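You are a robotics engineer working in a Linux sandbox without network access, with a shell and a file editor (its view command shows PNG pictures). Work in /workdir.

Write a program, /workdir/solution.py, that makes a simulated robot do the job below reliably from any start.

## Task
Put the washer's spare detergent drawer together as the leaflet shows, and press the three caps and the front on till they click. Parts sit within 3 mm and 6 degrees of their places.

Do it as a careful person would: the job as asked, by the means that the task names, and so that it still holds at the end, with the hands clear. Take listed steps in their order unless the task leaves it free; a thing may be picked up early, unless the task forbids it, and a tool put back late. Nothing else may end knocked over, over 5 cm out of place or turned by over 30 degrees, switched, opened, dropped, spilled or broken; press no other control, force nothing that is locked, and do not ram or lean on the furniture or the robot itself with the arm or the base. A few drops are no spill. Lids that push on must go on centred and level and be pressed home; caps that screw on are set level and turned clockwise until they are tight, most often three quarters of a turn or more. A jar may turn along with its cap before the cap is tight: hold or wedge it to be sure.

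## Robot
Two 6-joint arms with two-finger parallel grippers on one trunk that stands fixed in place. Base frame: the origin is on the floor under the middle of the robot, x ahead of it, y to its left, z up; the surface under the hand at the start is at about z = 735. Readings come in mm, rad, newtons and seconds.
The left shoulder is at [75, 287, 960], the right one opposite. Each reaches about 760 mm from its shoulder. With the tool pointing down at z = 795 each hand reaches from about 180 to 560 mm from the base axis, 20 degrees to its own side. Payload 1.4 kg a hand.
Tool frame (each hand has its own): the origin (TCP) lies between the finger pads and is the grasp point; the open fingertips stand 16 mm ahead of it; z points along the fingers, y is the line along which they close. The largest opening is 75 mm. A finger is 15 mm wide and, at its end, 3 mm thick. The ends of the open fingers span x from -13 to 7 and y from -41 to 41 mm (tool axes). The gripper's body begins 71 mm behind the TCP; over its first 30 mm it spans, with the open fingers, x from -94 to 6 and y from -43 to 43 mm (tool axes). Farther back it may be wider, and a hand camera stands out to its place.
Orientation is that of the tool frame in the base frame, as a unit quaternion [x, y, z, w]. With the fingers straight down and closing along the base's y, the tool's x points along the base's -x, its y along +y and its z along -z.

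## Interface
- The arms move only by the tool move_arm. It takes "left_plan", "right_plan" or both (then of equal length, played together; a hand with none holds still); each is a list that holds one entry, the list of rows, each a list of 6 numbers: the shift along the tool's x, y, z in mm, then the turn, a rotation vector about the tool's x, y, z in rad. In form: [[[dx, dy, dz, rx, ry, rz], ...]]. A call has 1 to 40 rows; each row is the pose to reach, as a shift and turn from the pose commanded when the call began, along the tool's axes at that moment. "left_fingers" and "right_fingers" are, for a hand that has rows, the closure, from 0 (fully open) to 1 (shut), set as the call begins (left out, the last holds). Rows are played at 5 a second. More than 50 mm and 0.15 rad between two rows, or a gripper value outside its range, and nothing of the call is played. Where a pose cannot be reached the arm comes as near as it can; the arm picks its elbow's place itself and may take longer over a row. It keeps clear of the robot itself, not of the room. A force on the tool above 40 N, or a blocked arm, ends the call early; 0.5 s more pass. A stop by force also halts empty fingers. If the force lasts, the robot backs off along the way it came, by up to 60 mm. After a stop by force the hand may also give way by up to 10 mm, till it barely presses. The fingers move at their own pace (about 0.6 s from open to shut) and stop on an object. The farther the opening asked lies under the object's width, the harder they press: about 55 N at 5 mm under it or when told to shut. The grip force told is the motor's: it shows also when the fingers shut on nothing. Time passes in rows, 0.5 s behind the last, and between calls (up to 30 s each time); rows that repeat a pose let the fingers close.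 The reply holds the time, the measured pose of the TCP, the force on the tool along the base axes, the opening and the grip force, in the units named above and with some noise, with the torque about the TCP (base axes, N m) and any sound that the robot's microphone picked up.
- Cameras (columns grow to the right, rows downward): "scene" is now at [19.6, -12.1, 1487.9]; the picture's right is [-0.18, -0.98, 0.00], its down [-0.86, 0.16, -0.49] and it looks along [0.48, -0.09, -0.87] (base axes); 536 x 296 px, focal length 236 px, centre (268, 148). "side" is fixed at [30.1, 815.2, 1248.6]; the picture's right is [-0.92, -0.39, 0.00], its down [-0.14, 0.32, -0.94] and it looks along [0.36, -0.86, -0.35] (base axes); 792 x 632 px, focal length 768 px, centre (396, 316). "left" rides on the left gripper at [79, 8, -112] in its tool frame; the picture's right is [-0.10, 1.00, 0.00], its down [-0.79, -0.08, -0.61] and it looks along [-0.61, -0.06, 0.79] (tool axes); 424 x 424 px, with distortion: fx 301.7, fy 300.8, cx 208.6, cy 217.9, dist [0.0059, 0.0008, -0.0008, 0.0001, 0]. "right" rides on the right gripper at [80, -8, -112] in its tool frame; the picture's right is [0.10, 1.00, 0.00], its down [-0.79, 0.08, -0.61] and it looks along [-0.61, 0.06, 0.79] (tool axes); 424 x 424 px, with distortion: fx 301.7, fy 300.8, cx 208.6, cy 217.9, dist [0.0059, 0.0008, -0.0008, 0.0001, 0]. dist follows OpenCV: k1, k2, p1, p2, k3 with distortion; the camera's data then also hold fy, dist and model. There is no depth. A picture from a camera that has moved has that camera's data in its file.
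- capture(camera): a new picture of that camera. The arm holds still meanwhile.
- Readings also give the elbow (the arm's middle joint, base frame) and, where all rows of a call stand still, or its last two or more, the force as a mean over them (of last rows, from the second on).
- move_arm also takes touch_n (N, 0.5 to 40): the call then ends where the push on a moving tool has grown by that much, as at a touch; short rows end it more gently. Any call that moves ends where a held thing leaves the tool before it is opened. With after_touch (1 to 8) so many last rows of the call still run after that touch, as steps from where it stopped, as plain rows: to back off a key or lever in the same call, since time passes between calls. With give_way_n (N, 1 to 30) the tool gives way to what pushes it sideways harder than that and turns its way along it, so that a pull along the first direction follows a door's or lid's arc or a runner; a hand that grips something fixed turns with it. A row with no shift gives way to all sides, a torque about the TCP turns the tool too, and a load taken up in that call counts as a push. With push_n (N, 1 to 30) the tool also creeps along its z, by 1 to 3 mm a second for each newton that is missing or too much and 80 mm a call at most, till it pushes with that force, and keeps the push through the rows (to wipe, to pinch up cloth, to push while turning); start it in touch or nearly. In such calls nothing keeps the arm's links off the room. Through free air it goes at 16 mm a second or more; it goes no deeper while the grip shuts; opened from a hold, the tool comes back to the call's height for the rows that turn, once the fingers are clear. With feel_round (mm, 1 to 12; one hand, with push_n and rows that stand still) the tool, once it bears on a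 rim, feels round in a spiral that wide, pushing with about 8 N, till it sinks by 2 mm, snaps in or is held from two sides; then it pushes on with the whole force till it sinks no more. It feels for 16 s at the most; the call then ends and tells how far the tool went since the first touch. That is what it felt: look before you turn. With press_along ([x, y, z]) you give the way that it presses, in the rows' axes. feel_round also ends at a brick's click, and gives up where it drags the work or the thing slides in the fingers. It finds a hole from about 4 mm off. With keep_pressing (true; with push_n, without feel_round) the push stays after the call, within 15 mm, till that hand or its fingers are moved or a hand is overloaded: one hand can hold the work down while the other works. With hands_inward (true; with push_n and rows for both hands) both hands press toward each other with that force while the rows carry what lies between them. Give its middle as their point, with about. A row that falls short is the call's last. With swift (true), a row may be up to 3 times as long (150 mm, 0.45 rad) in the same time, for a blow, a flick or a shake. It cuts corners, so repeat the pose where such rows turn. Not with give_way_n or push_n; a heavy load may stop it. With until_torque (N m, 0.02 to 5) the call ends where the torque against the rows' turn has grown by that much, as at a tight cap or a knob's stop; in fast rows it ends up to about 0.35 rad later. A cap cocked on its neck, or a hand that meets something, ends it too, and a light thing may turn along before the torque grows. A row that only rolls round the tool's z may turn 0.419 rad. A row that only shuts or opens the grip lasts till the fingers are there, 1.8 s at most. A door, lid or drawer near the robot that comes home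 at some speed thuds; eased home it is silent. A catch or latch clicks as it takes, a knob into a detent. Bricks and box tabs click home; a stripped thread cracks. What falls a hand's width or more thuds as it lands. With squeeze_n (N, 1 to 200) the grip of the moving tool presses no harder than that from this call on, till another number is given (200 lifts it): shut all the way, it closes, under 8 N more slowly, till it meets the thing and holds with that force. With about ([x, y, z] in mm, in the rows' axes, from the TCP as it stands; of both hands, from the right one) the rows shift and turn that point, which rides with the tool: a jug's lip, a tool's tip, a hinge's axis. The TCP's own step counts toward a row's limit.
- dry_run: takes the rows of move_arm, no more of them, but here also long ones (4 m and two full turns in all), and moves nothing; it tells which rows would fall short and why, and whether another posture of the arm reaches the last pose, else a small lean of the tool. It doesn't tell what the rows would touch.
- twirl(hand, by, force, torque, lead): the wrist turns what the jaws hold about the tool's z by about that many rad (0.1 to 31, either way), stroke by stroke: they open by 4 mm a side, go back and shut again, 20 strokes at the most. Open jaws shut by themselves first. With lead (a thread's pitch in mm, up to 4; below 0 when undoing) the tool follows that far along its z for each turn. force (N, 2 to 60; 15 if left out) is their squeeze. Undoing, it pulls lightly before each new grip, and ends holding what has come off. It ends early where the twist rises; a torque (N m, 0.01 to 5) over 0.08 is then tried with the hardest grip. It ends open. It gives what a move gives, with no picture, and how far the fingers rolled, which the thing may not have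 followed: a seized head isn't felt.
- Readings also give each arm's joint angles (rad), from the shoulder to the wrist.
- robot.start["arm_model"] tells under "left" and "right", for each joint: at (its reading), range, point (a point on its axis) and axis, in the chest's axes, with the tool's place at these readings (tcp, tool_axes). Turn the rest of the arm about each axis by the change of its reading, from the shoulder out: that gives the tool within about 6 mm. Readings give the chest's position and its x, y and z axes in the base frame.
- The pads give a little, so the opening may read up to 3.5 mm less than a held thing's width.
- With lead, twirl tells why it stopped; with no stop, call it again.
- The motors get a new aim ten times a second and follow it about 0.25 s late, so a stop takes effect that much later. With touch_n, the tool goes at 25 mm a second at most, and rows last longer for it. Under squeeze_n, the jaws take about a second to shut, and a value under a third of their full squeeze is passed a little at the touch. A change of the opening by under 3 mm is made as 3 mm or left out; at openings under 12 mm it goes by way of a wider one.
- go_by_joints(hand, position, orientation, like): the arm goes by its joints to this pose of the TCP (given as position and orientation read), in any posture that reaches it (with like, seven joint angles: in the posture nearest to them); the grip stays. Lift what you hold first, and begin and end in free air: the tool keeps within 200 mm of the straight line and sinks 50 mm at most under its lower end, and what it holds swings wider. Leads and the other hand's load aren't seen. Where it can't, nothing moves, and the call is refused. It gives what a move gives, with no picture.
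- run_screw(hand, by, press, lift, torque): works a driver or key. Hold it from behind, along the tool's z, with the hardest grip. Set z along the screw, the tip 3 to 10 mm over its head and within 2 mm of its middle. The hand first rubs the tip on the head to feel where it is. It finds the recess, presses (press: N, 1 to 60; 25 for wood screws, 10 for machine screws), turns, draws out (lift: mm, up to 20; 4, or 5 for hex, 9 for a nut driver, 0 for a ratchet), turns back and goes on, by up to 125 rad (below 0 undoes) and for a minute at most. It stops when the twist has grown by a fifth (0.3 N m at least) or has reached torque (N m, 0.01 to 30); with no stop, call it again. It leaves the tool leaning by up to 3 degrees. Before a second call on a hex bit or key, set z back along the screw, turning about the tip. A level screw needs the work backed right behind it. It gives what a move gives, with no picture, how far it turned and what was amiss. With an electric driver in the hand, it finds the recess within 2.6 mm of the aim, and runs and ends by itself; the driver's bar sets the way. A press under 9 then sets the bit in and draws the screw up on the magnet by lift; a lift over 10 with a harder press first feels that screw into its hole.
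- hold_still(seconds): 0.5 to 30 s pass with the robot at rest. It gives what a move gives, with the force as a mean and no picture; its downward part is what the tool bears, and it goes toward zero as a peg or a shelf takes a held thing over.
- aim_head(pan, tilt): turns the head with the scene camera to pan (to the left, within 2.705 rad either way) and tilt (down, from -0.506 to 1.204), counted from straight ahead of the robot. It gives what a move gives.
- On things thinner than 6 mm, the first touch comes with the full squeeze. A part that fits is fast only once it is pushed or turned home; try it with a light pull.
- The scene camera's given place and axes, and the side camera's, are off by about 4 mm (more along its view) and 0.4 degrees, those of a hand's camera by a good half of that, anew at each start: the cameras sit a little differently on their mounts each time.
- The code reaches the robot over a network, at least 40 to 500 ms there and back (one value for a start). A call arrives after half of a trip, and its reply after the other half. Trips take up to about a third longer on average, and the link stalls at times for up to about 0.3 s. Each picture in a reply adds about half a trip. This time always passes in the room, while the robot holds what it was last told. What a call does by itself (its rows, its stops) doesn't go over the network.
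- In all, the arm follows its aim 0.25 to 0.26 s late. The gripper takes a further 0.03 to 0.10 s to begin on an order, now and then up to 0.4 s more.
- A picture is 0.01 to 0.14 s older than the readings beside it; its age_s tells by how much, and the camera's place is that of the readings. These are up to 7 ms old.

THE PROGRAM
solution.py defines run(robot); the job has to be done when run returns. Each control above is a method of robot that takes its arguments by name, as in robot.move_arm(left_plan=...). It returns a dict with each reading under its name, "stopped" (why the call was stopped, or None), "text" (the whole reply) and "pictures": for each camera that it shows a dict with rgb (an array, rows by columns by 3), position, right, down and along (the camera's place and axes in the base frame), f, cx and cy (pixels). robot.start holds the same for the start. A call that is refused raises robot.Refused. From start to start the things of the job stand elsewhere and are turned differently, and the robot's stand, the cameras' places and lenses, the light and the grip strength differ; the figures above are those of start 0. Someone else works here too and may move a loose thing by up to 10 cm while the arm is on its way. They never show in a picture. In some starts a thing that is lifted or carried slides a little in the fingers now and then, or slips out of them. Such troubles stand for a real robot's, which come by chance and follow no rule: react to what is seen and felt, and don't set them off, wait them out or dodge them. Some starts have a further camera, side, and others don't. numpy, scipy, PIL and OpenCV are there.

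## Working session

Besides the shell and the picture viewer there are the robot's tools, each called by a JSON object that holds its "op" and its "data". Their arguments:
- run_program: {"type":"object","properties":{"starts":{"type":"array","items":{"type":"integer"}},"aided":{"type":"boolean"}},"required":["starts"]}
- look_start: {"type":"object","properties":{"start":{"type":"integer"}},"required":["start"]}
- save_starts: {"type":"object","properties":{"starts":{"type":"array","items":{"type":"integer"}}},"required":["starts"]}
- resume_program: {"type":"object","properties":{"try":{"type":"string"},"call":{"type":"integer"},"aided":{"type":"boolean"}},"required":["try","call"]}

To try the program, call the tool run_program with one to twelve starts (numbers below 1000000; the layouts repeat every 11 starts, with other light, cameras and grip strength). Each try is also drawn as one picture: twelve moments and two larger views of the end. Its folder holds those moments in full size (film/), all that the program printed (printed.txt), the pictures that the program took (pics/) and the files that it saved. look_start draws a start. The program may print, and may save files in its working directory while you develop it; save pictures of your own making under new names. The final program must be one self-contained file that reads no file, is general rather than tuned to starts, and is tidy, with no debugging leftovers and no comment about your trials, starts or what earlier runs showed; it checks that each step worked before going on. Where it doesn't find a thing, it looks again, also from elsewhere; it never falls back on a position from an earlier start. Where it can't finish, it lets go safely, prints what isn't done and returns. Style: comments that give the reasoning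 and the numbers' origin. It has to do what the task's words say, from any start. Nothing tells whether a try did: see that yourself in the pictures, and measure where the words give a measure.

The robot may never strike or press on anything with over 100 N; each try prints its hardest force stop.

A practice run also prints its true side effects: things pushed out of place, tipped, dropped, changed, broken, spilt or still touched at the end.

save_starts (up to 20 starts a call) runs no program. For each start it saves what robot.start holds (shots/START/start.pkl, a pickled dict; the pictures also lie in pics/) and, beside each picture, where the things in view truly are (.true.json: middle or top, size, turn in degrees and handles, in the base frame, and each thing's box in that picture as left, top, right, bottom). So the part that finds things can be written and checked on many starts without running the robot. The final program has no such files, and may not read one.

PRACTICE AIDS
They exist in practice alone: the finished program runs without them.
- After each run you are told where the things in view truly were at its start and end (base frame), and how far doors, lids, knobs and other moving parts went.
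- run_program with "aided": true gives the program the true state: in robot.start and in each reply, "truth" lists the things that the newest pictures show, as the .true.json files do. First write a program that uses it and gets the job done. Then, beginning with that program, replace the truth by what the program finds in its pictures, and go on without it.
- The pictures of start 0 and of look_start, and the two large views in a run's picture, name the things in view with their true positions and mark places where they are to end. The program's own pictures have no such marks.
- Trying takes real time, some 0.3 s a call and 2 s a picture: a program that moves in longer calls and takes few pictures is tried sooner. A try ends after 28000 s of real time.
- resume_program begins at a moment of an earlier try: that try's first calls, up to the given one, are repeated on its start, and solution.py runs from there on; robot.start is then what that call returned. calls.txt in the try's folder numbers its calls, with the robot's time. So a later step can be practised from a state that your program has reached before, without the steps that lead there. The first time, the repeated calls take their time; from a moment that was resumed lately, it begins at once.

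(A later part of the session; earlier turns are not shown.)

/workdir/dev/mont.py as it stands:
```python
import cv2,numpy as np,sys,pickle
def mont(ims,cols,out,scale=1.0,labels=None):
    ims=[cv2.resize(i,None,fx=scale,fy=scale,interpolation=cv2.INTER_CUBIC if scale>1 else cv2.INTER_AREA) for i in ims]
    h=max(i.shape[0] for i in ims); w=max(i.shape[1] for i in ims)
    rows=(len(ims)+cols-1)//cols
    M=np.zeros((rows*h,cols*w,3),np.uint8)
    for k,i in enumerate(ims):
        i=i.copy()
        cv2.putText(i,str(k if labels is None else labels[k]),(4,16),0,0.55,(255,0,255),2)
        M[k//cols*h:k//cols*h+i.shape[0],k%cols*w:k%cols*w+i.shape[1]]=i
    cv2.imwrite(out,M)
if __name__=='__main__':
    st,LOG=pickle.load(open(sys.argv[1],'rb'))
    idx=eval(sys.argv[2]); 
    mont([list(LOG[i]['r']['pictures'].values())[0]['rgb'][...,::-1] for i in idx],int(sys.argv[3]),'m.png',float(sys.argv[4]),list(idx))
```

```bash
cd /workdir && cat src/80_job.py
```

```text
# ----------------------------------------------------------------- the job

SQUEEZE = 35        # N; keeps a part straight when its edge meets a rim, and spares thin plastic
STRONGEST = 38      # N; push fits need up to 25, the joints' friction takes the rest
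SEARCH_SPOTS = np.transpose(grid((280, 430, 580), range(-450, 451, 180)))      # a look covers 13 cm round each
SLIGHT = spreads((0.2, 0.05, 0.4), (0.1, 1, 0.1))       # how a held part creeps between two looks


class Job:
    def __init__(self, robot):
        self.scene = Scene(robot)
        self.arms = self.scene.arms

    # Moving about

    def park(self, arm):
        if np.abs(arm.q - arm.parking).max() > 5 * DEG:
            arm.move(route(self.scene, arm, arm.parking, arm.width))

    def travel(self, arm, goal, width=None):
        """Only one arm at a time is over the table, so the two can't meet."""
        for other in self.arms:
            if other is not arm:
                self.park(other)
        arm.move(route(self.scene, arm, goal, max(width or 0, arm.width)), width)

    def approach(self, arm, tool, within=1.5):
        """A straight move, repeated once for what friction left of it."""
        arm.line(tool)
        if norm(arm.pose[:3, 3] - tool[:3, 3]) > within:
            arm.line(tool)
        LOG('   approach', (to_step(inverse(tool) @ arm.pose) / spreads(1, 1)).round(1))  # DEV

    def lower(self, arm, tool):
        """Goes straight down to `tool`, or till something bears the hand. No step asks for more
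        than 7 mm, which press with about 4 N."""
        while (height := arm.pose[2, 3] - tool[2, 3]) > 2:
            arm.line(shift(z=max(height - 7, 0)) @ tool, speed=4)
            LOG('   lower', round(height, 1), (arm.pose[:3, 3] - tool[:3, 3]).round(1))  # DEV
            if arm.pose[2, 3] - tool[2, 3] > height - 2:
                break

    # Looking

    def look(self, arm, *things, seek=False):
        """Takes a picture and finds these things in it; `sharp` then tells which were found.
        With `seek` the last one is searched for if it isn't where it was."""
        scene, view = self.scene, self.scene.photograph(arm)
        SNAP(scene, arm, things, seek)  # DEV
        for thing in dict.fromkeys(things):
            if thing is arm.held:
                thing.loosen(SLIGHT)
            # The head camera can't tell how a small thing lies, so that is searched for anew.
            sure = thing.known and (thing.sharp or thing.parent or thing is scene.shell)
            thing.sharp = bool(sure and scene.follow(view, thing))
        thing = things[-1]
        if seek and not thing.sharp:
            thing.sharp = self.search(view, thing)
        if thing is scene.front and thing.sharp and thing.parent is None:
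            scene.check_front(view)
        SEEN(scene, view)  # DEV
        return thing.sharp

    def search(self, view, part):
        """Seeks a part up to 13 cm from where it was; one lost over its seat may have fallen in."""
        if not part.known and part.host and part.host.done and norm(part.offset()[:2]) < 30:
            lost = part.centre[:2]
            part.sit(part.entry / 2, part.entry / 2)
            part.known = self.scene.follow(view, part, 0.5)
            if part.known:
                return True
            part.lose(lost)
        return self.scene.hunt(view, part, part.ways, 0.35, 130)

    def inspect(self, part, arms=None, distance=110, tries=2):
        """Looks at a part from above, and again from another side if it doesn't show."""
        scene, tried = self.scene, []
        near = [scene.shell] * bool(scene.shell.known and norm(part.centre - scene.shell.centre) < 200)
        for _ in range(tries):
            ways = [(cost + norm(q - arm.q) / 2 + 10 * sum(norm(q - old) < 1.5 for old in tried), arm, q)
                    for cost, arm, q in vantages(scene, part.centre, distance + part.shape.half[2])
                    if arm in (arms or self.arms)]
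            if not ways:
                break
            _, arm, q = min(ways, key=lambda way: way[0])
            tried.append(q)
            self.travel(arm, q, FULL_WIDTH)
            if self.look(arm, *near, part, seek=True):
                return True
        return False

    def review(self):
        """Checks with the head camera that nothing has been moved, and finds what has."""
        scene = self.scene
        for arm in self.arms:
            self.park(arm)
        view = scene.overview()
        for part in scene.parts:
            if part.parent is None and not (part.known and scene.follow(view, part, 0.2) is not False):
                part.sharp = False
                part.known = scene.hunt(view, part, part.ways[:2], 0.25) or part.known
        scene.map_obstacles(view)
        SEEN(scene, view)  # DEV

    def find(self, part):
        """Makes sure where a part is: at its last place, else where the head camera shows it,
        else all over the table, from that last place outward."""
        last = part.centre[:2]
        if self.inspect(part):
            return
        part.lose(last)
        self.review()
        if part.known and self.inspect(part):
            return
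        for spot in sorted(SEARCH_SPOTS, key=lambda spot: norm(spot - last)):
            part.lose(spot)
            if self.inspect(part, tries=1):
                return
        part.lose(last)
        raise Trouble(f'the {part.name} is not to be seen')

    def begin(self):
        scene = self.scene
        for arm in self.arms:
            for q in HIGH + (arm.q[0], 0, 0, 0, 0, 0), arm.parking:
                arm.move([q], FULL_WIDTH)
                if scene.calibrate(arm):
                    break
            self.park(arm)
        if not any(scene.survey(scene.overview(pan)) for pan in (0, 0.25, -0.25)):
            raise Trouble('the board with the parts is not to be seen')
        # The shell is large and full of edges, so a look at it tells much of each arm's errors.
        for arm in self.arms:
            self.inspect(scene.shell, [arm], 150)

    # Picking and placing

    def reach_for(self, part, aim):
        """Brings the open fingers to 26 mm before the grip that `aim()` plans. The plan stands
        unless a look shows the part elsewhere."""
        if not part.sharp:
            hop = aim()
            if not (part.known and np.isfinite(hop.cost) and self.inspect(part, [hop.arm], tries=1)):
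                self.find(part)
        for _ in range(5):
            hop, planned = aim(), part.pose
            if not np.isfinite(hop.cost):
                raise Blocked(part)
            arm, tool = hop.arm, hop.symmetry @ hop.grip.tool
            LOG('  hop', part.name, arm.side, round(hop.cost, 1), hop.grip.width, 'lean', round(np.arccos(-(part.pose @ tool)[2, 2]) / DEG), 'last', hop.last, hop.end[:3, 3].round())  # DEV
            self.travel(arm, arm.solve(part.pose @ tool @ shift(z=-HOVER)), hop.grip.opening)
            if self.look(arm, part) and close(part.pose, planned, 20, 15):
                planned = part.pose
                arm.move([arm.solve(part.pose @ tool @ shift(z=-26))], speed=15)
                if self.look(arm, part) and close(part.pose, planned, 8, 8):
                    return hop
            if not part.sharp:
                self.find(part)
        raise Trouble(f'the {part.name} doesn\'t keep still')

    def pick(self, part, aim):
        """Takes a part with the grip that `aim()` plans for it, and lifts it."""
        hop = self.reach_for(part, aim)
        arm, grip = hop.arm, hop.grip
        part.attach(part.parent, hop.symmetry)
        self.approach(arm, part.pose @ grip.tool)
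        arm.relax(0, squeeze_n=SQUEEZE)
        LOG('   gripped', arm.width, grip.width)  # DEV
        # The pads give by up to 3.5 mm.
        if not max(1.2, grip.width - 4) < arm.width < grip.width + 2:
            part.failures[hop.number] += 1
            part.sharp = False
            self.withdraw(arm, grip.opening)
            raise Trouble(f'the {part.name} isn\'t rightly between the fingers')
        # The fingers centre the part and square it up; it keeps its place between them.
        part.attach(arm)
        offset = to_step(part.local @ grip.tool) * (1, 0, 1, 0, 1, 0)
        part.put(arm, to_pose(offset) @ inverse(grip.tool), spreads((1.2, 0.3, 1.2), (0.5, 2, 0.5)))
        arm.held, arm.grip = part, hop.number
        arm.line(shift(z=HOVER) @ arm.pose)
        if not self.look(arm, part):
            part.failures[hop.number] += 1
            raise Trouble(f'the {part.name} doesn\'t lie in the fingers as it should')
        return hop

    def withdraw(self, arm, width):
        arm.relax(min(width, FULL_WIDTH))
        arm.line(arm.pose @ shift(z=-HOVER))

    def release(self, arm, width):
        part, arm.held = arm.held, None
        part.attach(None)
        self.withdraw(arm, width)

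    def set_down(self, arm, pose):
        part = arm.held
        self.travel(arm, arm.solve(shift(z=HOVER) @ pose @ inverse(part.local)))
        self.look(arm, part)
        arm.line(shift(z=8) @ pose @ inverse(part.local))
        self.look(arm, part)
        self.lower(arm, shift(z=-18) @ pose @ inverse(part.local))
        LOG('   set down', (to_step(inverse(pose) @ part.pose) / spreads(1, 1)).round(1))  # DEV
        self.release(arm, arm.width + 20)
        part.put(None, self.scene.settled(part, part.pose), spreads((3, 3, 0.4), (0.3, 0.3, 3)))
        self.look(arm, part)

    def convey(self, part, aim):
        """Hop by hop till the last one, which is returned with the part in the hand."""
        for _ in range(8):
            hop = self.pick(part, aim)
            if hop.last:
                return hop
            self.set_down(hop.arm, hop.end)
        raise Trouble(f'the {part.name} won\'t come nearer')

    def set_aside(self, part):
        scene = self.scene
        rests = [max(part.rests[:part.steady], key=lambda rest: rest[2] @ part.pose[2, :3])]
        hop = self.convey(part, lambda: plan(scene, part, spare_places(scene, part, rests)))
        self.set_down(hop.arm, hop.end)

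    def make_way(self, part):
        """Moves the nearest thing that keeps the fingers from a part. If nothing does, it is the
        seat that is out of reach."""
        scene = self.scene

        def free_of(other):
            ignore = part, other, *(p for p in scene.parts if p.done and other is scene.shell)
            return np.isfinite(grip_costs(scene, part, part.pose[None], ignore)[0]).any()

        loose = sorted((p for p in scene.parts if p.parent is None and p.known), key=lambda p: norm(p.centre - part.centre))
        other = next(filter(free_of, loose), None)
        if other and other is not part:
            self.set_aside(other)
        if other in (part, scene.shell):
            self.bring_shell()

    def bring_shell(self):
        scene = self.scene
        sites, prices, crowds = shell_sites(scene)
        if not len(sites):
            raise Trouble('there is no room for the drawer')
        scene.site = sites[0]
        for part in crowds[0]:
            self.set_aside(part)
        free = [set(crowd) <= set(crowds[0]) for crowd in crowds]
        hop = self.convey(scene.shell, lambda: plan(scene, scene.shell, sites[free], prices[free] - prices[0]))
        self.set_down(hop.arm, hop.end)
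        scene.site = scene.shell.pose
        scene.shell.done |= scene.shell.sharp

    # Fitting

    def seat_plan(self, part):
        return plan(self.scene, part, (part.host.pose @ part.seat)[None], host=part.host)

    def seat_tool(self, part, hook, aside, z, tip):
        """The tool's pose that holds a part z above its entry, with these shares of the hook's
        offset and tip."""
        tipped = frame(turn(tip * hook.tip), hook.corner + aside * hook.clear + (part.entry + z) * Z)
        return part.host.pose @ part.seat @ tipped @ frame(place=-hook.corner) @ inverse(part.local)

    def watch(self, arm):
        """Looks at the held part and at its seat, if need be again from 8 cm higher."""
        part = arm.held
        for _ in range(2):
            if self.look(arm, self.scene.shell, part.host, part) and part.host.sharp:
                return
            arm.line(shift(z=80) @ arm.pose)
        raise Trouble(f'the {part.name} or its seat is not to be seen')

    def thread(self, arm, hook):
        """Tries to get the held part past the rim of its seat; tells whether it went in."""
        part = arm.held
        tool = partial(self.seat_tool, part, hook)
        self.travel(arm, arm.solve(tool(1, hook.lead + 25, 1)))
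        self.watch(arm)
        for _ in range(3):
            corner = carry(part.local, hook.corner[None])[0]
            arm.settle(tool(1, hook.lead + 6, 1), corner, 1)
            self.watch(arm)
            miss = carry(arm.pose, corner[None])[0] - carry(tool(1, hook.lead + 6, 1), corner[None])[0]
            LOG('   miss', miss.round(2), hook.corner.round())  # DEV
            if norm(miss[:2]) < 1.5:
                break
        arm.descend(miss[2] + 9 + hook.lead / 2)
        LOG('   dipped', (to_step(inverse(tool(0, 0, 1) @ part.local @ frame(place=hook.corner)) @ part.pose @ frame(place=hook.corner)) / spreads(1, 1)).round(1))  # DEV
        # Leaning on the rim with 5 mm of command gives about 1 N, too little to move the shell.
        snug = -5 / norm(hook.clear)
        arm.line(tool(snug, hook.lead / 2 - 5, 1), tool(snug, -7, 0.3), tool(snug / 2, -8, 0), speed=3)
        LOG('   hooked', (part.offset() - part.entry * np.eye(6)[2]).round(1))  # DEV
        for wiggle in False, True:
            if wiggle:
                share = np.linspace(0, 1, 19)[1:]
                spiral = (rz(share * 6 * np.pi) @ X) * (2 + 6 * share[:, None])
                arm.line(*frame(place=spiral) @ tool(0, part.offset()[2] - part.entry - 4, 0), speed=3)
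                LOG('   wiggled', (part.offset() - part.entry * np.eye(6)[2]).round(1))  # DEV
            self.lower(arm, tool(0, part.stop - 7 - part.entry, 0))
            LOG('   went', part.offset().round(1))  # DEV
            if part.offset()[2] < (part.entry + part.stop) / 2:
                return True
        part.loosen(2 * SLIGHT)
        arm.line(shift(z=part.entry - part.offset()[2] + hook.lead + 20) @ arm.pose)
        return False

    def fit_in(self, hop):
        """Puts the held part into its seat, as far as it goes by itself."""
        arm, part = hop.arm, hop.arm.held
        seat, end = part.host.pose @ part.seat, hop.end @ hop.grip.tool @ part.local
        part.attach(arm, min(part.symmetries, key=lambda turned: norm(end @ turned - seat)))

        def cost(hook):
            """A corner on the camera's side is seen best."""
            return reach_costs(arm, self.seat_tool(part, hook, 0, 0, 1)) - unit(hook.corner) @ part.local[0, :3]

        ranked = sorted(part.hooks, key=cost)
        if not any(self.thread(arm, hook) for hook in (ranked[:3] * 6)[:6]):
            raise Trouble(f'the {part.name} won\'t go in')
        height = part.offset()[2]
        self.release(arm, arm.width + 12)
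        self.check_seat(arm, part, height)

    def check_seat(self, arm, part, height):
        """Looks how a part sits that was let go or pressed at this height; that may shift the shell."""
        snapped = part.snaps and any(arm.snapped for arm in self.arms)
        self.scene.shell.loosen(spreads((3, 3, 0), (0, 0, 1)))
        part.sit(*((0, 0.3) if snapped else (max(height, 0), 2)))
        if not self.look(arm, self.scene.shell, part.host, part) and not snapped:
            self.find(part)
        part.snaps &= not snapped
        LOG('   rests', part.offset().round(2), part.snaps)  # DEV

    def press_home(self, part):
        """Presses on a part's crown with the shut fingertips."""
        def crown():
            return carry(part.pose, part.crown[None])[0]

        def cost(way):
            """The command runs ahead of the bent arm, and it too has to keep clear of the trunk.
            The tips are 12 mm wide along the tool's x; that goes across a divider's thin edge."""
            price, arm, q = way
            balls, bent = hand_balls(0), arm.forward(q + arm.bend(q, STRONGEST, Z * FINGER[0, 0]))
            price += max((balls[:, 3] - trunk_distance(carry(bent, balls[:, :3]))).max(), 0)
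            return price + norm(q - arm.q) + 10 * (part in self.scene.dividers) * abs(bent[:3, 0] @ part.pose[:3, 1])

        ways = vantages(self.scene, crown(), FINGER[0, 0] + 25, 0, (0,))
        if not ways:
            raise Blocked(part)
        _, arm, q = min(ways, key=cost)
        self.travel(arm, q, 0)
        for _ in range(2):
            if not self.look(arm, self.scene.shell, part.host, part):
                raise Trouble(f'the {part.name} is not to be seen')
            touch = frame(arm.true_pose(q)[:3, :3], crown() + Z * FINGER[0, 0])
            arm.settle(shift(z=4) @ touch, Z * FINGER[0, 0], 1.2)
        arm.descend(arm.pose[2, 3] - touch[2, 3] + 3)
        way = part.offset()[2]
        # A hard landing may halt the arm; the look tells what came of it.
        bear(arm.press, touch, np.inf if part.snaps else way - 1.5, STRONGEST)
        height = way + min(arm.pose[2, 3] - touch[2, 3], 0)
        arm.line(shift(z=HOVER) @ arm.pose)
        self.check_seat(arm, part, height)

    def install(self, part):
        LOG('PART', part.name)  # DEV
        if part.parent in self.arms:
            self.fit_in(self.seat_plan(part))
        elif not part.seated:
            self.fit_in(self.convey(part, lambda: self.seat_plan(part)))
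        # The task allows 3 mm, and a look is good to about 1. A snap can pass unheard between two
        # calls, so after three full presses the look alone decides.
        for allowed in 1.2, 2, 2.5:
            if part.seated and (part.snaps or part.offset()[2] > allowed):
                self.press_home(part)
        if not part.seated or part.offset()[2] > 2.5:
            part.attach(None)
            part.sharp = False
            self.find(part)
            raise Trouble(f'the {part.name} isn\'t home')
        part.done = True
        part.sit(0, 0.3)
        self.scene.take_stock()
        for arm in self.arms:
            arm.snapped = False

    # Putting things right

    def recover(self, wanted=()):
        """Finds what has fallen or been moved, and sets down what is still held, unless it is
        wanted and can go straight to its seat."""
        for arm in self.arms:
            if arm.holding:
                arm.line(shift(z=HOVER) @ arm.pose)
            elif part := arm.held:
                self.release(arm, arm.width + 12)
                part.lose(part.centre[:2])
                self.find(part)
        self.review()
        for arm in self.arms:
            part = arm.held
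            if part and not (part in wanted and part.sharp and self.seat_plan(part).last):
                self.set_down(arm, resting_place(self.scene, arm))

    def advance(self, step, tries):
        """One more try at a step of the leaflet, with the part that has had the fewest."""
        part = min(step, key=tries.get)
        try:
            # A divider can't be set down, as it would fall flat.
            self.recover([p for p in step if p.host and (tries[p] < 3 or p in self.scene.dividers)])
            if part.host is None:
                return self.bring_shell()
            part = min(step, key=lambda p: (p.parent not in self.arms, tries[p], not p.seated, self.seat_plan(p).cost))
            self.install(part)
        except Blocked as blocked:
            LOG('BLOCKED', blocked)  # DEV
            self.make_way(blocked.part)
        finally:
            tries[part] += 1

    def assemble(self):
        scene = self.scene
        self.begin()
        tries = dict.fromkeys(scene.parts, 0)
        for step in [scene.shell], scene.dividers, scene.inserts, scene.caps, [scene.front]:
            while left := [part for part in step if not part.done and tries[part] < 8]:
                bear(self.advance, left, tries)
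            if not all(part.done for part in step):
                return

    def work(self):
        bear(self.assemble)
        for _ in range(3):
            if any(arm.held for arm in self.arms):
                bear(self.recover)
        for arm in self.arms:
            bear(self.park, arm)
        missing = [part.name for part in self.scene.parts if not part.done]
        print('Not done: ' + ', '.join(missing) if missing else 'The drawer is put together.')


def bear(action, *arguments):
    """Does something, and only reports it if it goes wrong."""
    try:
        action(*arguments)
    except Trouble as trouble:
        print(trouble)
        LOG('TROUBLE', trouble)  # DEV


def run(robot):
    Job(robot).work()
```

```bash
cd /workdir && cat dev/e2.py dev/lib3.py dev/rec.py dev/mv.py; for s in 11 12 13 14 15 16; do echo "== $s"; grep -E "DROPPED|PART|hop |hunt|TROUBLE|BLOCKED|Error" runs/015_start$s/log.txt | cut -c1-150 | tail -n +10 | head -60; done
```

```text
# experiment: lets parts go at random moments
import random
P_DROP = 0.6
class Dropper(Recorder):
    job = None; at = {}; seen = set()
    def __getattr__(s, name):
        call = Recorder.__getattr__(s, name)
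        if name != 'move_arm': return call
        def move(**args):
            side = 'left' if 'left_plan' in args else 'right'
            arm = s.job.arms[side == 'right']; part = arm.held
            if part is None: return call(**args)
            if part.name not in s.seen:
                s.seen.add(part.name)
                if random.random() < (0.3 if part.name == 'shell' else P_DROP): s.at[part.name] = DEV.clock + random.uniform(0.8, 15)
            rows = args[side + '_plan'][0]; when = s.at.get(part.name, 1e9)
            if DEV.clock + len(rows) / 5 + 0.5 < when: return call(**args)
            del s.at[part.name]
            k = int(np.clip((when - DEV.clock) * 5, 1, len(rows)))
            call(**{side + '_plan': [rows[:k]]})
            call(**{side + '_plan': [[[0] * 6] * 4], side + '_fingers': max(0, 1 - (arm.width + 8) / 75)})
            r = dict(call(**{side + '_plan': [[[0] * 6] * 6], side + '_fingers': 1}))
            LOG('DROPPED', part.name, r[side + '_position'], 'width', r[side + '_width'])
            r['stopped'] = 'forced drop'
            return r
        return move
def assemble(self):
    scene = self.scene
    self.begin()
    tries = dict.fromkeys(scene.parts, 0)
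    for step in [scene.shell], scene.dividers, scene.inserts, scene.caps, [scene.front]:
        while left := [part for part in step if not part.done and tries[part] < 4 and (part.host is None or part.host.done)]:
            bear(self.advance, left, tries)
Job.assemble = assemble
def run(robot):
    try:
        r = Dropper(robot); r.job = Job(r); r.job.work()
    except Exception: LOG(traceback.format_exc()); print("CRASH", traceback.format_exc().splitlines()[-1])
    LOG('END cpu %.0f real %.0f' % (time.process_time(), time.time() - DEV.t0))
# replay of looks from snap.pkl
import glob,sys,pickle,time,copy
sys.path.insert(0,'/workdir/dev')
SNAP=LOG=REPLY=FOLLOWED=SEEN=lambda *a,**k:None
for f in sorted(glob.glob('/workdir/src/*.py')): exec(compile(open(f).read(),f,'exec'),globals())
from rec import records,rundir
from mont import mont
np.set_printoptions(suppress=True,linewidth=200,precision=2)
class Replay:
    class Refused(Exception): pass
    def __init__(s,tag):
        s.tag=tag; s.R=records(tag); s.start=s.decode(0); s.snaps={}
        f=open(rundir(tag)+'/snap.pkl','rb')
        while True:
            try: x=pickle.load(f)
            except EOFError: break
            s.snaps[x[0]]=x
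        s.job=Job(s); s.scene=s.job.scene
        s.R=[r for r in s.R if 'refused' not in r[2]]
    def decode(s,i):
        r=dict(s.R[i][2]); r['pictures']={k:{**p,'rgb':cv2.imdecode(p['rgb'],1)} for k,p in r.get('pictures',{}).items()}; return r
    def capture(s,camera): return s.decode(s.i)
    def aim_head(s,**k): pass
    def at(s,i):
        calls,side,things,st,cov,top,room,site,s.seek=s.snaps[i]; sc=s.scene; M=sc.belief.members
        for m,d in zip(M,st):
            for k,v in copy.deepcopy(d).items():
                if k in('parent','held'): v=None if v is None else M[v]
                if k=='failures' and len(v)!=len(m.grips): continue
                setattr(m,k,v)
        sc.belief.covariance=cov.copy(); sc.top=top.astype(np.float32); sc.room=room.astype(np.float32); sc.site=site if np.ndim(site)==2 else sc.shell.pose; s.i=i
        k=[p.done for p in sc.parts]
        if k!=getattr(s,'k',None): sc.take_stock(); s.k=k
        s.truth=s.R[i][2].get('truth',[])
        return sc.arms[side=='right'],[M[t] for t in things]
def truth_of(t,tr):
    w={'first':'divider','second':'divider'}.get(t.name.split()[0]); c=[x for x in tr if (w in x['name'] if w else all(k in x['name'] for k in t.name.split()))]
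    return min(c,key=lambda x:norm(x['centre']-t.centre)) if c else None
def paint(sc,view,k=2):
    im=cv2.resize(view.image.clip(0,255).astype(np.uint8)[...,::-1],None,fx=k,fy=k,interpolation=cv2.INTER_CUBIC)
    for t in sc.things:
        if not t.known: continue
        P,l,px,n,_=view.edges(t.shape,inverse(view.camera.pose)@t.pose,sc.company(view,t,t.pose))
        for p in px: cv2.circle(im,tuple(np.round(((p+0.5)*k-0.5)*16).astype(int)),9,(0,0,255) if t.colour!=WOOD else (255,0,255),-1,cv2.LINE_AA,4)
    return im
import pickle,glob,sys,cv2,numpy as np
np.set_printoptions(suppress=True,linewidth=220,precision=2)
def rundir(tag): return glob.glob('/workdir/runs/%03d_start%s'%tuple(map(int,tag.split(':'))))[0]
def records(tag,pics=False):
    f=open(rundir(tag)+'/rec.pkl','rb'); out=[]
    while True:
        try: n,a,r=pickle.load(f)
        except EOFError: return out
        if pics:
            for p in r.get('pictures',{}).values(): p['rgb']=cv2.imdecode(p['rgb'],1)
        out.append((n,a,r))
def short(t): return ''.join(w[0] for w in t['name'].split())
if __name__=='__main__':
    R=records(sys.argv[1]); lo,hi=map(int,sys.argv[2].split('-')); pat=sys.argv[3] if len(sys.argv)>3 else None
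    for i in range(lo,min(hi+1,len(R))):
        n,a,r=R[i]; s='left' if 'left_plan' in a or a.get('camera')=='left' or a.get('hand')=='left' else 'right'
        o='%d %s %s '%(i,n[:4],s[0])
        if s+'_position' in r: o+='t%.1f rows %d %s F%s w%.1f g%.0f %s'%(r['clock'],len(a.get(s+'_plan',[[]])[0]),r[s+'_position'],r[s+'_wrist_force'],r[s+'_width'],r[s+'_gripper_force'],r['stopped'] or '')
        if pat and n=='capture': o+=' '.join('%s %s y%s t%s'%(short(t),[int(v) for v in t['centre']],t.get('yaw'),t.get('tilt')) for t in r.get('truth',[]) if any(p in t['name'] for p in pat.split(',')))
        print(o[:220])
import sys,glob,cv2,os
sys.path.insert(0,'/workdir/dev')
from mont import mont
d=sys.argv[1] if '/' in sys.argv[1] else glob.glob('/workdir/runs/%03d_start%s'%tuple(map(int,sys.argv[1].split(':'))))[0]
have={int(os.path.basename(f)[1:-4]):f for f in glob.glob(d+'/v*.jpg')}
idx=[]
for a in sys.argv[2].split(','):
    if '-' in a: lo,hi=map(int,a.split('-')); idx+=[i for i in sorted(have) if lo<=i<=hi]
    else: idx.append(min(have,key=lambda i:abs(i-int(a))))
cols=int(sys.argv[3]) if len(sys.argv)>3 else 3; sc=float(sys.argv[4]) if len(sys.argv)>4 else 0.6
mont([cv2.imread(have[i]) for i in idx],cols,'/workdir/m.png',sc,idx)
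== 11
 16   49   hop shell right 3.5 3 lean 0 last True [280.   0. 735.]
 20   62       hunt shell 0.75 True (False,)
 20   62   hop shell right 3.1 3 lean 0 last True [280.   0. 735.]
 42  110 PART first divider
 44  117   hop first divider right 1.6 2.7 lean 1 last True [320. -49. 738.]
 74  185 PART second divider
 76  191   hop second divider right 1.6 2.7 lean 0 last True [305.  33. 738.]
 93  225 DROPPED second divider [299.3, 20.2, 839.2] width 0.0
 94  225 TROUBLE the right arm halted: forced drop
 98  233       hunt second divider 0.35 False ()
101  251       hunt second divider 0.35 False ()
104  263       hunt second divider 0.38 True (True,)
106  272       hunt second divider 0.35 False ()
109  288       hunt second divider 0.35 False ()
112  304       hunt second divider 0.35 False ()
115  320       hunt second divider 0.39 True (True,)
118  331 PART second divider
118  331 BLOCKED the second divider can't be gripped
120  334 PART second divider
120  334 BLOCKED the second divider can't be gripped
122  336 PART second divider
122  336 BLOCKED the second divider can't be gripped
124  340 PART yellow insert
126  348       hunt yellow insert 0.89 True (False,)
126  348   hop yellow insert left 1.6 56 lean 1 last True [251. -13. 738.]
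138  377 DROPPED yellow insert [255.8, -10.7, 844.9] width 1.7
139  378 TROUBLE the left arm halted: forced drop
143  384       hunt yellow insert 0.38 True (True,)
146  403 PART green insert
148  412       hunt green insert 0.78 True (False,)
148  412   hop green insert left 3.3 56 lean 0 last True [236. -94. 738.]
160  436 DROPPED green insert [264.2, -26.6, 904.7] width 0.0
161  437 TROUBLE the left arm halted: forced drop
165  444       hunt green insert 0.56 True (False,)
168  453 PART blue insert
170  462       hunt blue insert 0.84 True (False,)
170  462   hop blue insert left 37.8 56 lean 22 last False [480. -60. 744.]
188  494   hop blue insert right 23.7 2.8 lean 0 last True [220.  55. 739.]
244  614 PART green insert
244  614 BLOCKED the green insert can't be gripped
    hop = self.pick(part, aim)
    hop = self.reach_for(part, aim)
    hop = self.convey(part, lambda: plan(scene, part, spare_places(scene, part, rests)))
    hop = self.pick(part, aim)
    hop = self.reach_for(part, aim)
    hop = self.convey(part, lambda: plan(scene, part, spare_places(scene, part, rests)))
ValueError: zero-size array to reduction operation minimum which has no identity
== 12
 13   41       hunt shell 0.59 True (False,)
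 16   50   hop shell right 3.2 3 lean 0 last True [300.   0. 735.]
 37  102 PART first divider
 39  109   hop first divider right 1.4 2.7 lean 0 last True [329. -55. 738.]
 51  133 DROPPED first divider [316.2, -50.9, 857.8] width 0.0
 52  134 TROUBLE the right arm halted: forced drop
 56  141       hunt first divider 0.35 False ()
 58  152       hunt first divider 0.35 False ()
 61  165       hunt first divider 0.46 True (True,)
 63  174       hunt first divider 0.35 False ()
 65  182       hunt first divider 0.35 False ()
 68  197       hunt first divider 0.35 False ()
 70  205       hunt first divider 0.35 False ()
 73  217       hunt first divider 0.35 False ()
 75  226       hunt first divider 0.5 True (True,)
 78  237 PART second divider
 80  243   hop second divider right 1.9 2.7 lean 0 last True [328.  30. 738.]
112  316 PART first divider
112  316 BLOCKED the first divider can't be gripped
114  319 PART first divider
114  319 BLOCKED the first divider can't be gripped
116  322 PART first divider
116  322 BLOCKED the first divider can't be gripped
118  325 PART green insert
120  333       hunt green insert 0.62 True (False,)
120  333   hop green insert right 1.6 56 lean 0 last True [266. -82. 738.]
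124  340       hunt green insert 0.38 True (False,)
124  340   hop green insert right 1.6 56 lean 2 last True [266. -82. 738.]
138  378 DROPPED green insert [258.9, -84.7, 826.6] width 0.0
139  379 TROUBLE the right arm halted: forced drop
146  396 PART yellow insert
148  406       hunt yellow insert 0.75 True (False,)
148  406   hop yellow insert left 18.4 56 lean 30 last False [ 500. -100.  744.]
165  438   hop yellow insert right 2.6 56 lean 0 last True [264.  -7. 738.]
176  467 DROPPED yellow insert [503.4, -99.5, 790.6] width 55.4
177  468 TROUBLE the right arm halted: forced drop
181  478 PART yellow insert
252  634 PART blue insert
254  642       hunt blue insert 0.69 True (False,)
254  642   hop blue insert left 20.3 56 lean 46 last False [360. 300. 735.]
268  672 DROPPED blue insert [347.0, 282.5, 811.6] width 0.0
269  673 TROUBLE the left arm halted: forced drop
273  681       hunt blue insert 0.76 True (False,)
276  687 PART green insert
278  695 TROUBLE the green insert is not to be seen
281  704 PART blue insert
281  704   hop blue insert left 1.7 56 lean 0 last True [254.  64. 739.]
334  801 PART green insert
336  809 TROUBLE the green insert is not to be seen
339  818 PART green insert
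341  826 TROUBLE the green insert is not to be seen
344  835 PART yellow cap
346  848       hunt yellow cap 0.61 True (False,)
346  848   hop yellow cap right 10.5 23.6 lean 15 last True [258. -11. 756.]
358  872 DROPPED yellow cap [558.4, -419.5, 834.4] width 0.0
359  873 TROUBLE the right arm halted: forced drop
363  881       hunt yellow cap 0.49 True (False,)
366  890 PART blue cap
368  901       hunt blue cap 0.78 True (False,)
368  901   hop blue cap left 25.2 23.6 lean 40 last False [360. 300. 735.]
== 13
 16   49   hop shell left 4.5 3 lean 0 last True [320.   0. 735.]
 32   92 DROPPED shell [283.6, -56.0, 773.2] width 2.8
 33   93 TROUBLE the left arm halted: forced drop
ValueError: attempt to get argmin of an empty sequence
== 14
 16   46   hop shell right 11.4 3 lean 15 last True [270.   0. 735.]
 37   96 PART first divider
 39  103   hop first divider right 1.0 2.7 lean 1 last True [300. -53. 738.]
 72  177 PART second divider
 74  183   hop second divider right 1.2 2.7 lean 0 last True [300.  30. 738.]
 88  208 DROPPED second divider [293.6, 36.3, 852.7] width 0.0
 89  209 TROUBLE the right arm halted: forced drop
 93  216       hunt second divider 0.35 False ()
 96  234       hunt second divider 0.35 False ()
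 99  247       hunt second divider 0.43 True (True,)
101  255       hunt second divider 0.37 True (True,)
104  267 PART second divider
104  267 BLOCKED the second divider can't be gripped
104  267 TROUBLE the second divider can't be gripped
106  271 PART second divider
106  271 BLOCKED the second divider can't be gripped
106  271 TROUBLE the second divider can't be gripped
108  276 PART second divider
108  276 BLOCKED the second divider can't be gripped
108  276 TROUBLE the second divider can't be gripped
110  280 PART yellow insert
112  289       hunt yellow insert 0.88 True (False,)
112  289   hop yellow insert left 1.9 56 lean 1 last True [239.  -6. 738.]
126  318 DROPPED yellow insert [226.7, -9.2, 843.8] width 0.0
127  319 TROUBLE the left arm halted: forced drop
131  326       hunt yellow insert 0.63 True (True,)
134  339 PART blue insert
136  350       hunt blue insert 0.77 True (False,)
136  350   hop blue insert left 11.7 56 lean 16 last True [239.  69. 738.]
148  375 DROPPED blue insert [291.6, 173.0, 995.0] width 0.0
149  376 TROUBLE the left arm halted: forced drop
153  383       hunt blue insert 0.77 True (False,)
156  391 PART green insert
158  403       hunt green insert 0.77 True (False,)
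158  403   hop green insert left 18.6 56 lean 30 last False [340. 360. 735.]
174  434 DROPPED green insert [328.9, 354.4, 785.5] width 55.4
175  434 TROUBLE the left arm halted: forced drop
188  462 PART green insert
188  462   hop green insert left 2.9 56 lean 0 last True [239. -81. 738.]
247  575 PART yellow insert
247  575   hop yellow insert left 19.0 2.8 lean 43 last False [320. 380. 735.]
266  619   hop yellow insert left 1.1 56 lean 0 last True [242.  -4. 738.]
318  706 PART blue insert
318  706   hop blue insert left 50.2 70.4 lean 15 last False [340. 337. 763.]
336  743   hop blue insert left 25.2 2.8 lean 45 last False [ 500. -120.  744.]
353  776   hop blue insert right 1.7 56 lean 0 last True [245.  75. 738.]
417  894 PART yellow cap
419  901       hunt yellow cap 0.72 True (False,)
419  901   hop yellow cap right 1.7 23.6 lean 2 last True [245.   0. 756.]
435  936 DROPPED yellow cap [238.1, -3.6, 831.4] width 0.0
436  937 TROUBLE the right arm halted: forced drop
443  953 PART blue cap
445  961       hunt blue cap 0.82 True (False,)
445  961   hop blue cap left 1.6 23.6 lean 1 last True [246.  75. 756.]
488 1059 PART green cap
490 1066       hunt green cap 0.69 True (False,)
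490 1066   hop green cap right 40.4 23.6 lean 26 last False [ 500. -141.  753.]
508 1101   hop green cap left 22.9 23.6 lean 40 last False [320. 380. 735.]
527 1147   hop green cap left 1.7 23.6 lean 0 last True [244. -75. 756.]
572 1253 PART yellow cap
== 15
 16   47   hop shell left 28.9 3 lean 15 last True [290.   0. 735.]
 25   71 TROUBLE the left arm halted: stopped in row 7 (left hand): the held thing left the tool; the commanded pose is now the measured one
 29   78       hunt shell 0.37 True (True,)
 32   96   hop shell right 28.5 3 lean 15 last True [290.   0. 735.]
 54  147 PART first divider
 56  154   hop first divider right 10.1 2.7 lean 15 last True [255.  54. 738.]
 70  181 DROPPED first divider [247.0, 51.5, 829.8] width 0.0
 71  182 TROUBLE the right arm halted: forced drop
 75  189       hunt first divider 0.35 False ()
 78  206       hunt first divider 0.35 False ()
 81  218       hunt first divider 0.44 True (True,)
 83  227       hunt first divider 0.35 False ()
 86  242       hunt first divider 0.38 True (True,)
 89  254 PART second divider
 91  261   hop second divider right 10.3 2.7 lean 15 last True [256. -30. 738.]
104  287 DROPPED second divider [247.6, -34.4, 830.2] width 0.0
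105  288 TROUBLE the right arm halted: forced drop
109  295       hunt second divider 0.35 False ()
111  306       hunt second divider 0.35 False ()
114  321       hunt second divider 0.46 True (True,)
116  330       hunt second divider 0.35 False ()
119  346       hunt second divider 0.35 False ()
122  363       hunt second divider 0.35 False ()
125  379       hunt second divider 0.35 False ()
128  393       hunt second divider 0.35 False ()
130  402       hunt second divider 0.35 False ()
133  415       hunt second divider 0.35 False ()
136  430       hunt second divider 0.35 False ()
139  449       hunt second divider 0.35 False ()
141  452       hunt second divider 0.35 False ()
144  463       hunt second divider 0.35 False ()
146  471       hunt second divider 0.35 False ()
149  483       hunt second divider 0.35 False ()
152  495       hunt second divider 0.35 False ()
155  508       hunt second divider 0.35 False ()
157  514       hunt second divider 0.35 False ()
160  526       hunt second divider 0.35 False ()
163  537       hunt second divider 0.35 False ()
163  537 TROUBLE the second divider is not to be seen
166  547       hunt second divider 0.44 True (True,)
166  547 PART second divider
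168  552       hunt second divider 0.44 True (True,)
170  559       hunt second divider 0.35 False ()
172  568       hunt second divider 0.35 False ()
174  576       hunt second divider 0.35 False ()
176  585       hunt second divider 0.35 False ()
178  594       hunt second divider 0.35 False ()
180  604       hunt second divider 0.35 False ()
182  611       hunt second divider 0.35 False ()
184  620       hunt second divider 0.35 False ()
186  629       hunt second divider 0.35 False ()
189  647       hunt second divider 0.35 False ()
191  655       hunt second divider 0.35 False ()
193  664       hunt second divider 0.35 False ()
195  668       hunt second divider 0.35 False ()
197  674       hunt second divider 0.35 False ()
199  681       hunt second divider 0.35 False ()
201  687       hunt second divider 0.35 True (True,)
201  687 BLOCKED the second divider can't be gripped
204  694 PART first divider
== 16
 16   52   hop shell left 4.7 3 lean 0 last True [310.   0. 735.]
 38  113 PART second divider
 40  121   hop second divider right 3.2 2.7 lean 0 last True [342.  33. 738.]
 52  145 DROPPED second divider [467.4, -91.5, 869.6] width 0.0
 53  146 TROUBLE the right arm halted: forced drop
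 57  154       hunt second divider 0.43 True (False,)
 60  170 PART first divider
 62  179   hop first divider right 8.9 2.7 lean 15 last True [356. -49. 738.]
 90  252 PART second divider
 90  252 BLOCKED the second divider can't be gripped
 92  256 PART second divider
 92  256 BLOCKED the second divider can't be gripped
 94  260 PART second divider
 94  260 BLOCKED the second divider can't be gripped
 96  264 PART yellow insert
 98  272       hunt yellow insert 0.68 True (False,)
 98  272   hop yellow insert left 1.7 56 lean 8 last True [288. -14. 738.]
151  381 PART blue insert
153  389       hunt blue insert 0.59 True (False,)
153  389   hop blue insert left 1.6 56 lean 1 last True [278.  65. 738.]
165  417 DROPPED blue insert [497.8, 443.1, 855.4] width 0.0
166  418 TROUBLE the left arm halted: forced drop
170  426       hunt blue insert 0.65 True (False,)
173  435 PART green insert
175  445       hunt green insert 0.65 True (False,)
175  445   hop green insert left 21.1 2.8 lean 34 last False [360. 320. 735.]
185  468 DROPPED green insert [654.2, 290.1, 818.9] width 0.0
186  470 TROUBLE the left arm halted: forced drop
190  478       hunt green insert 0.65 True (False,)
193  486 PART blue insert
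193  486   hop blue insert left 1.6 56 lean 1 last True [278.  65. 738.]
241  588 PART green insert
241  588   hop green insert left 21.0 2.8 lean 35 last False [360. 440. 735.]
258  631   hop green insert left 1.7 56 lean 0 last True [302. -81. 738.]
313  751 PART green cap
315  768       hunt green cap 0.73 True (False,)
315  768   hop green cap right 12.3 23.6 lean 15 last True [304. -77. 757.]
356  864 PART yellow cap
358  879       hunt yellow cap 0.68 True (False,)
358  879   hop yellow cap right 16.5 23.6 lean 29 last False [460. 100. 744.]
376  919   hop yellow cap left 1.6 23.6 lean 0 last True [293.  -3. 756.]
422 1039 PART blue cap
424 1051       hunt blue cap 0.79 True (False,)
424 1051   hop blue cap left 47.6 41.8 lean 18 last False [390. 362. 744.]
438 1086 DROPPED blue cap [386.1, 385.3, 767.5] width 41.1
439 1087 TROUBLE the left arm halted: forced drop
453 1124 PART blue cap
453 1124   hop blue cap left 26.1 23.6 lean 35 last False [380. 380. 735.]
471 1169   hop blue cap left 1.7 23.6 lean 0 last True [282.  71. 756.]
515 1281 PART front
517 1291       hunt front 0.78 True (False,)
517 1291   hop front left 57.1 52.7 lean 1 last False [366. 460. 748.]
529 1327 DROPPED front [435.5, 366.1, 812.0] width 0.0
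530 1328 TROUBLE the left arm halted: forced drop
534 1336       hunt front 0.73 True (False,)
537 1344 PART front
537 1344   hop front left 43.1 52.7 lean 48 last False [361. 476. 807.]
541 1358   hop front left 43.5 52.7 lean 41 last False [361. 476. 807.]
559 1401   hop front left 22.3 26.6 lean 46 last False [336. 459. 735.]
578 1449   hop front left 1.6 26.6 lean 0 last True [304. 132. 737.]
```

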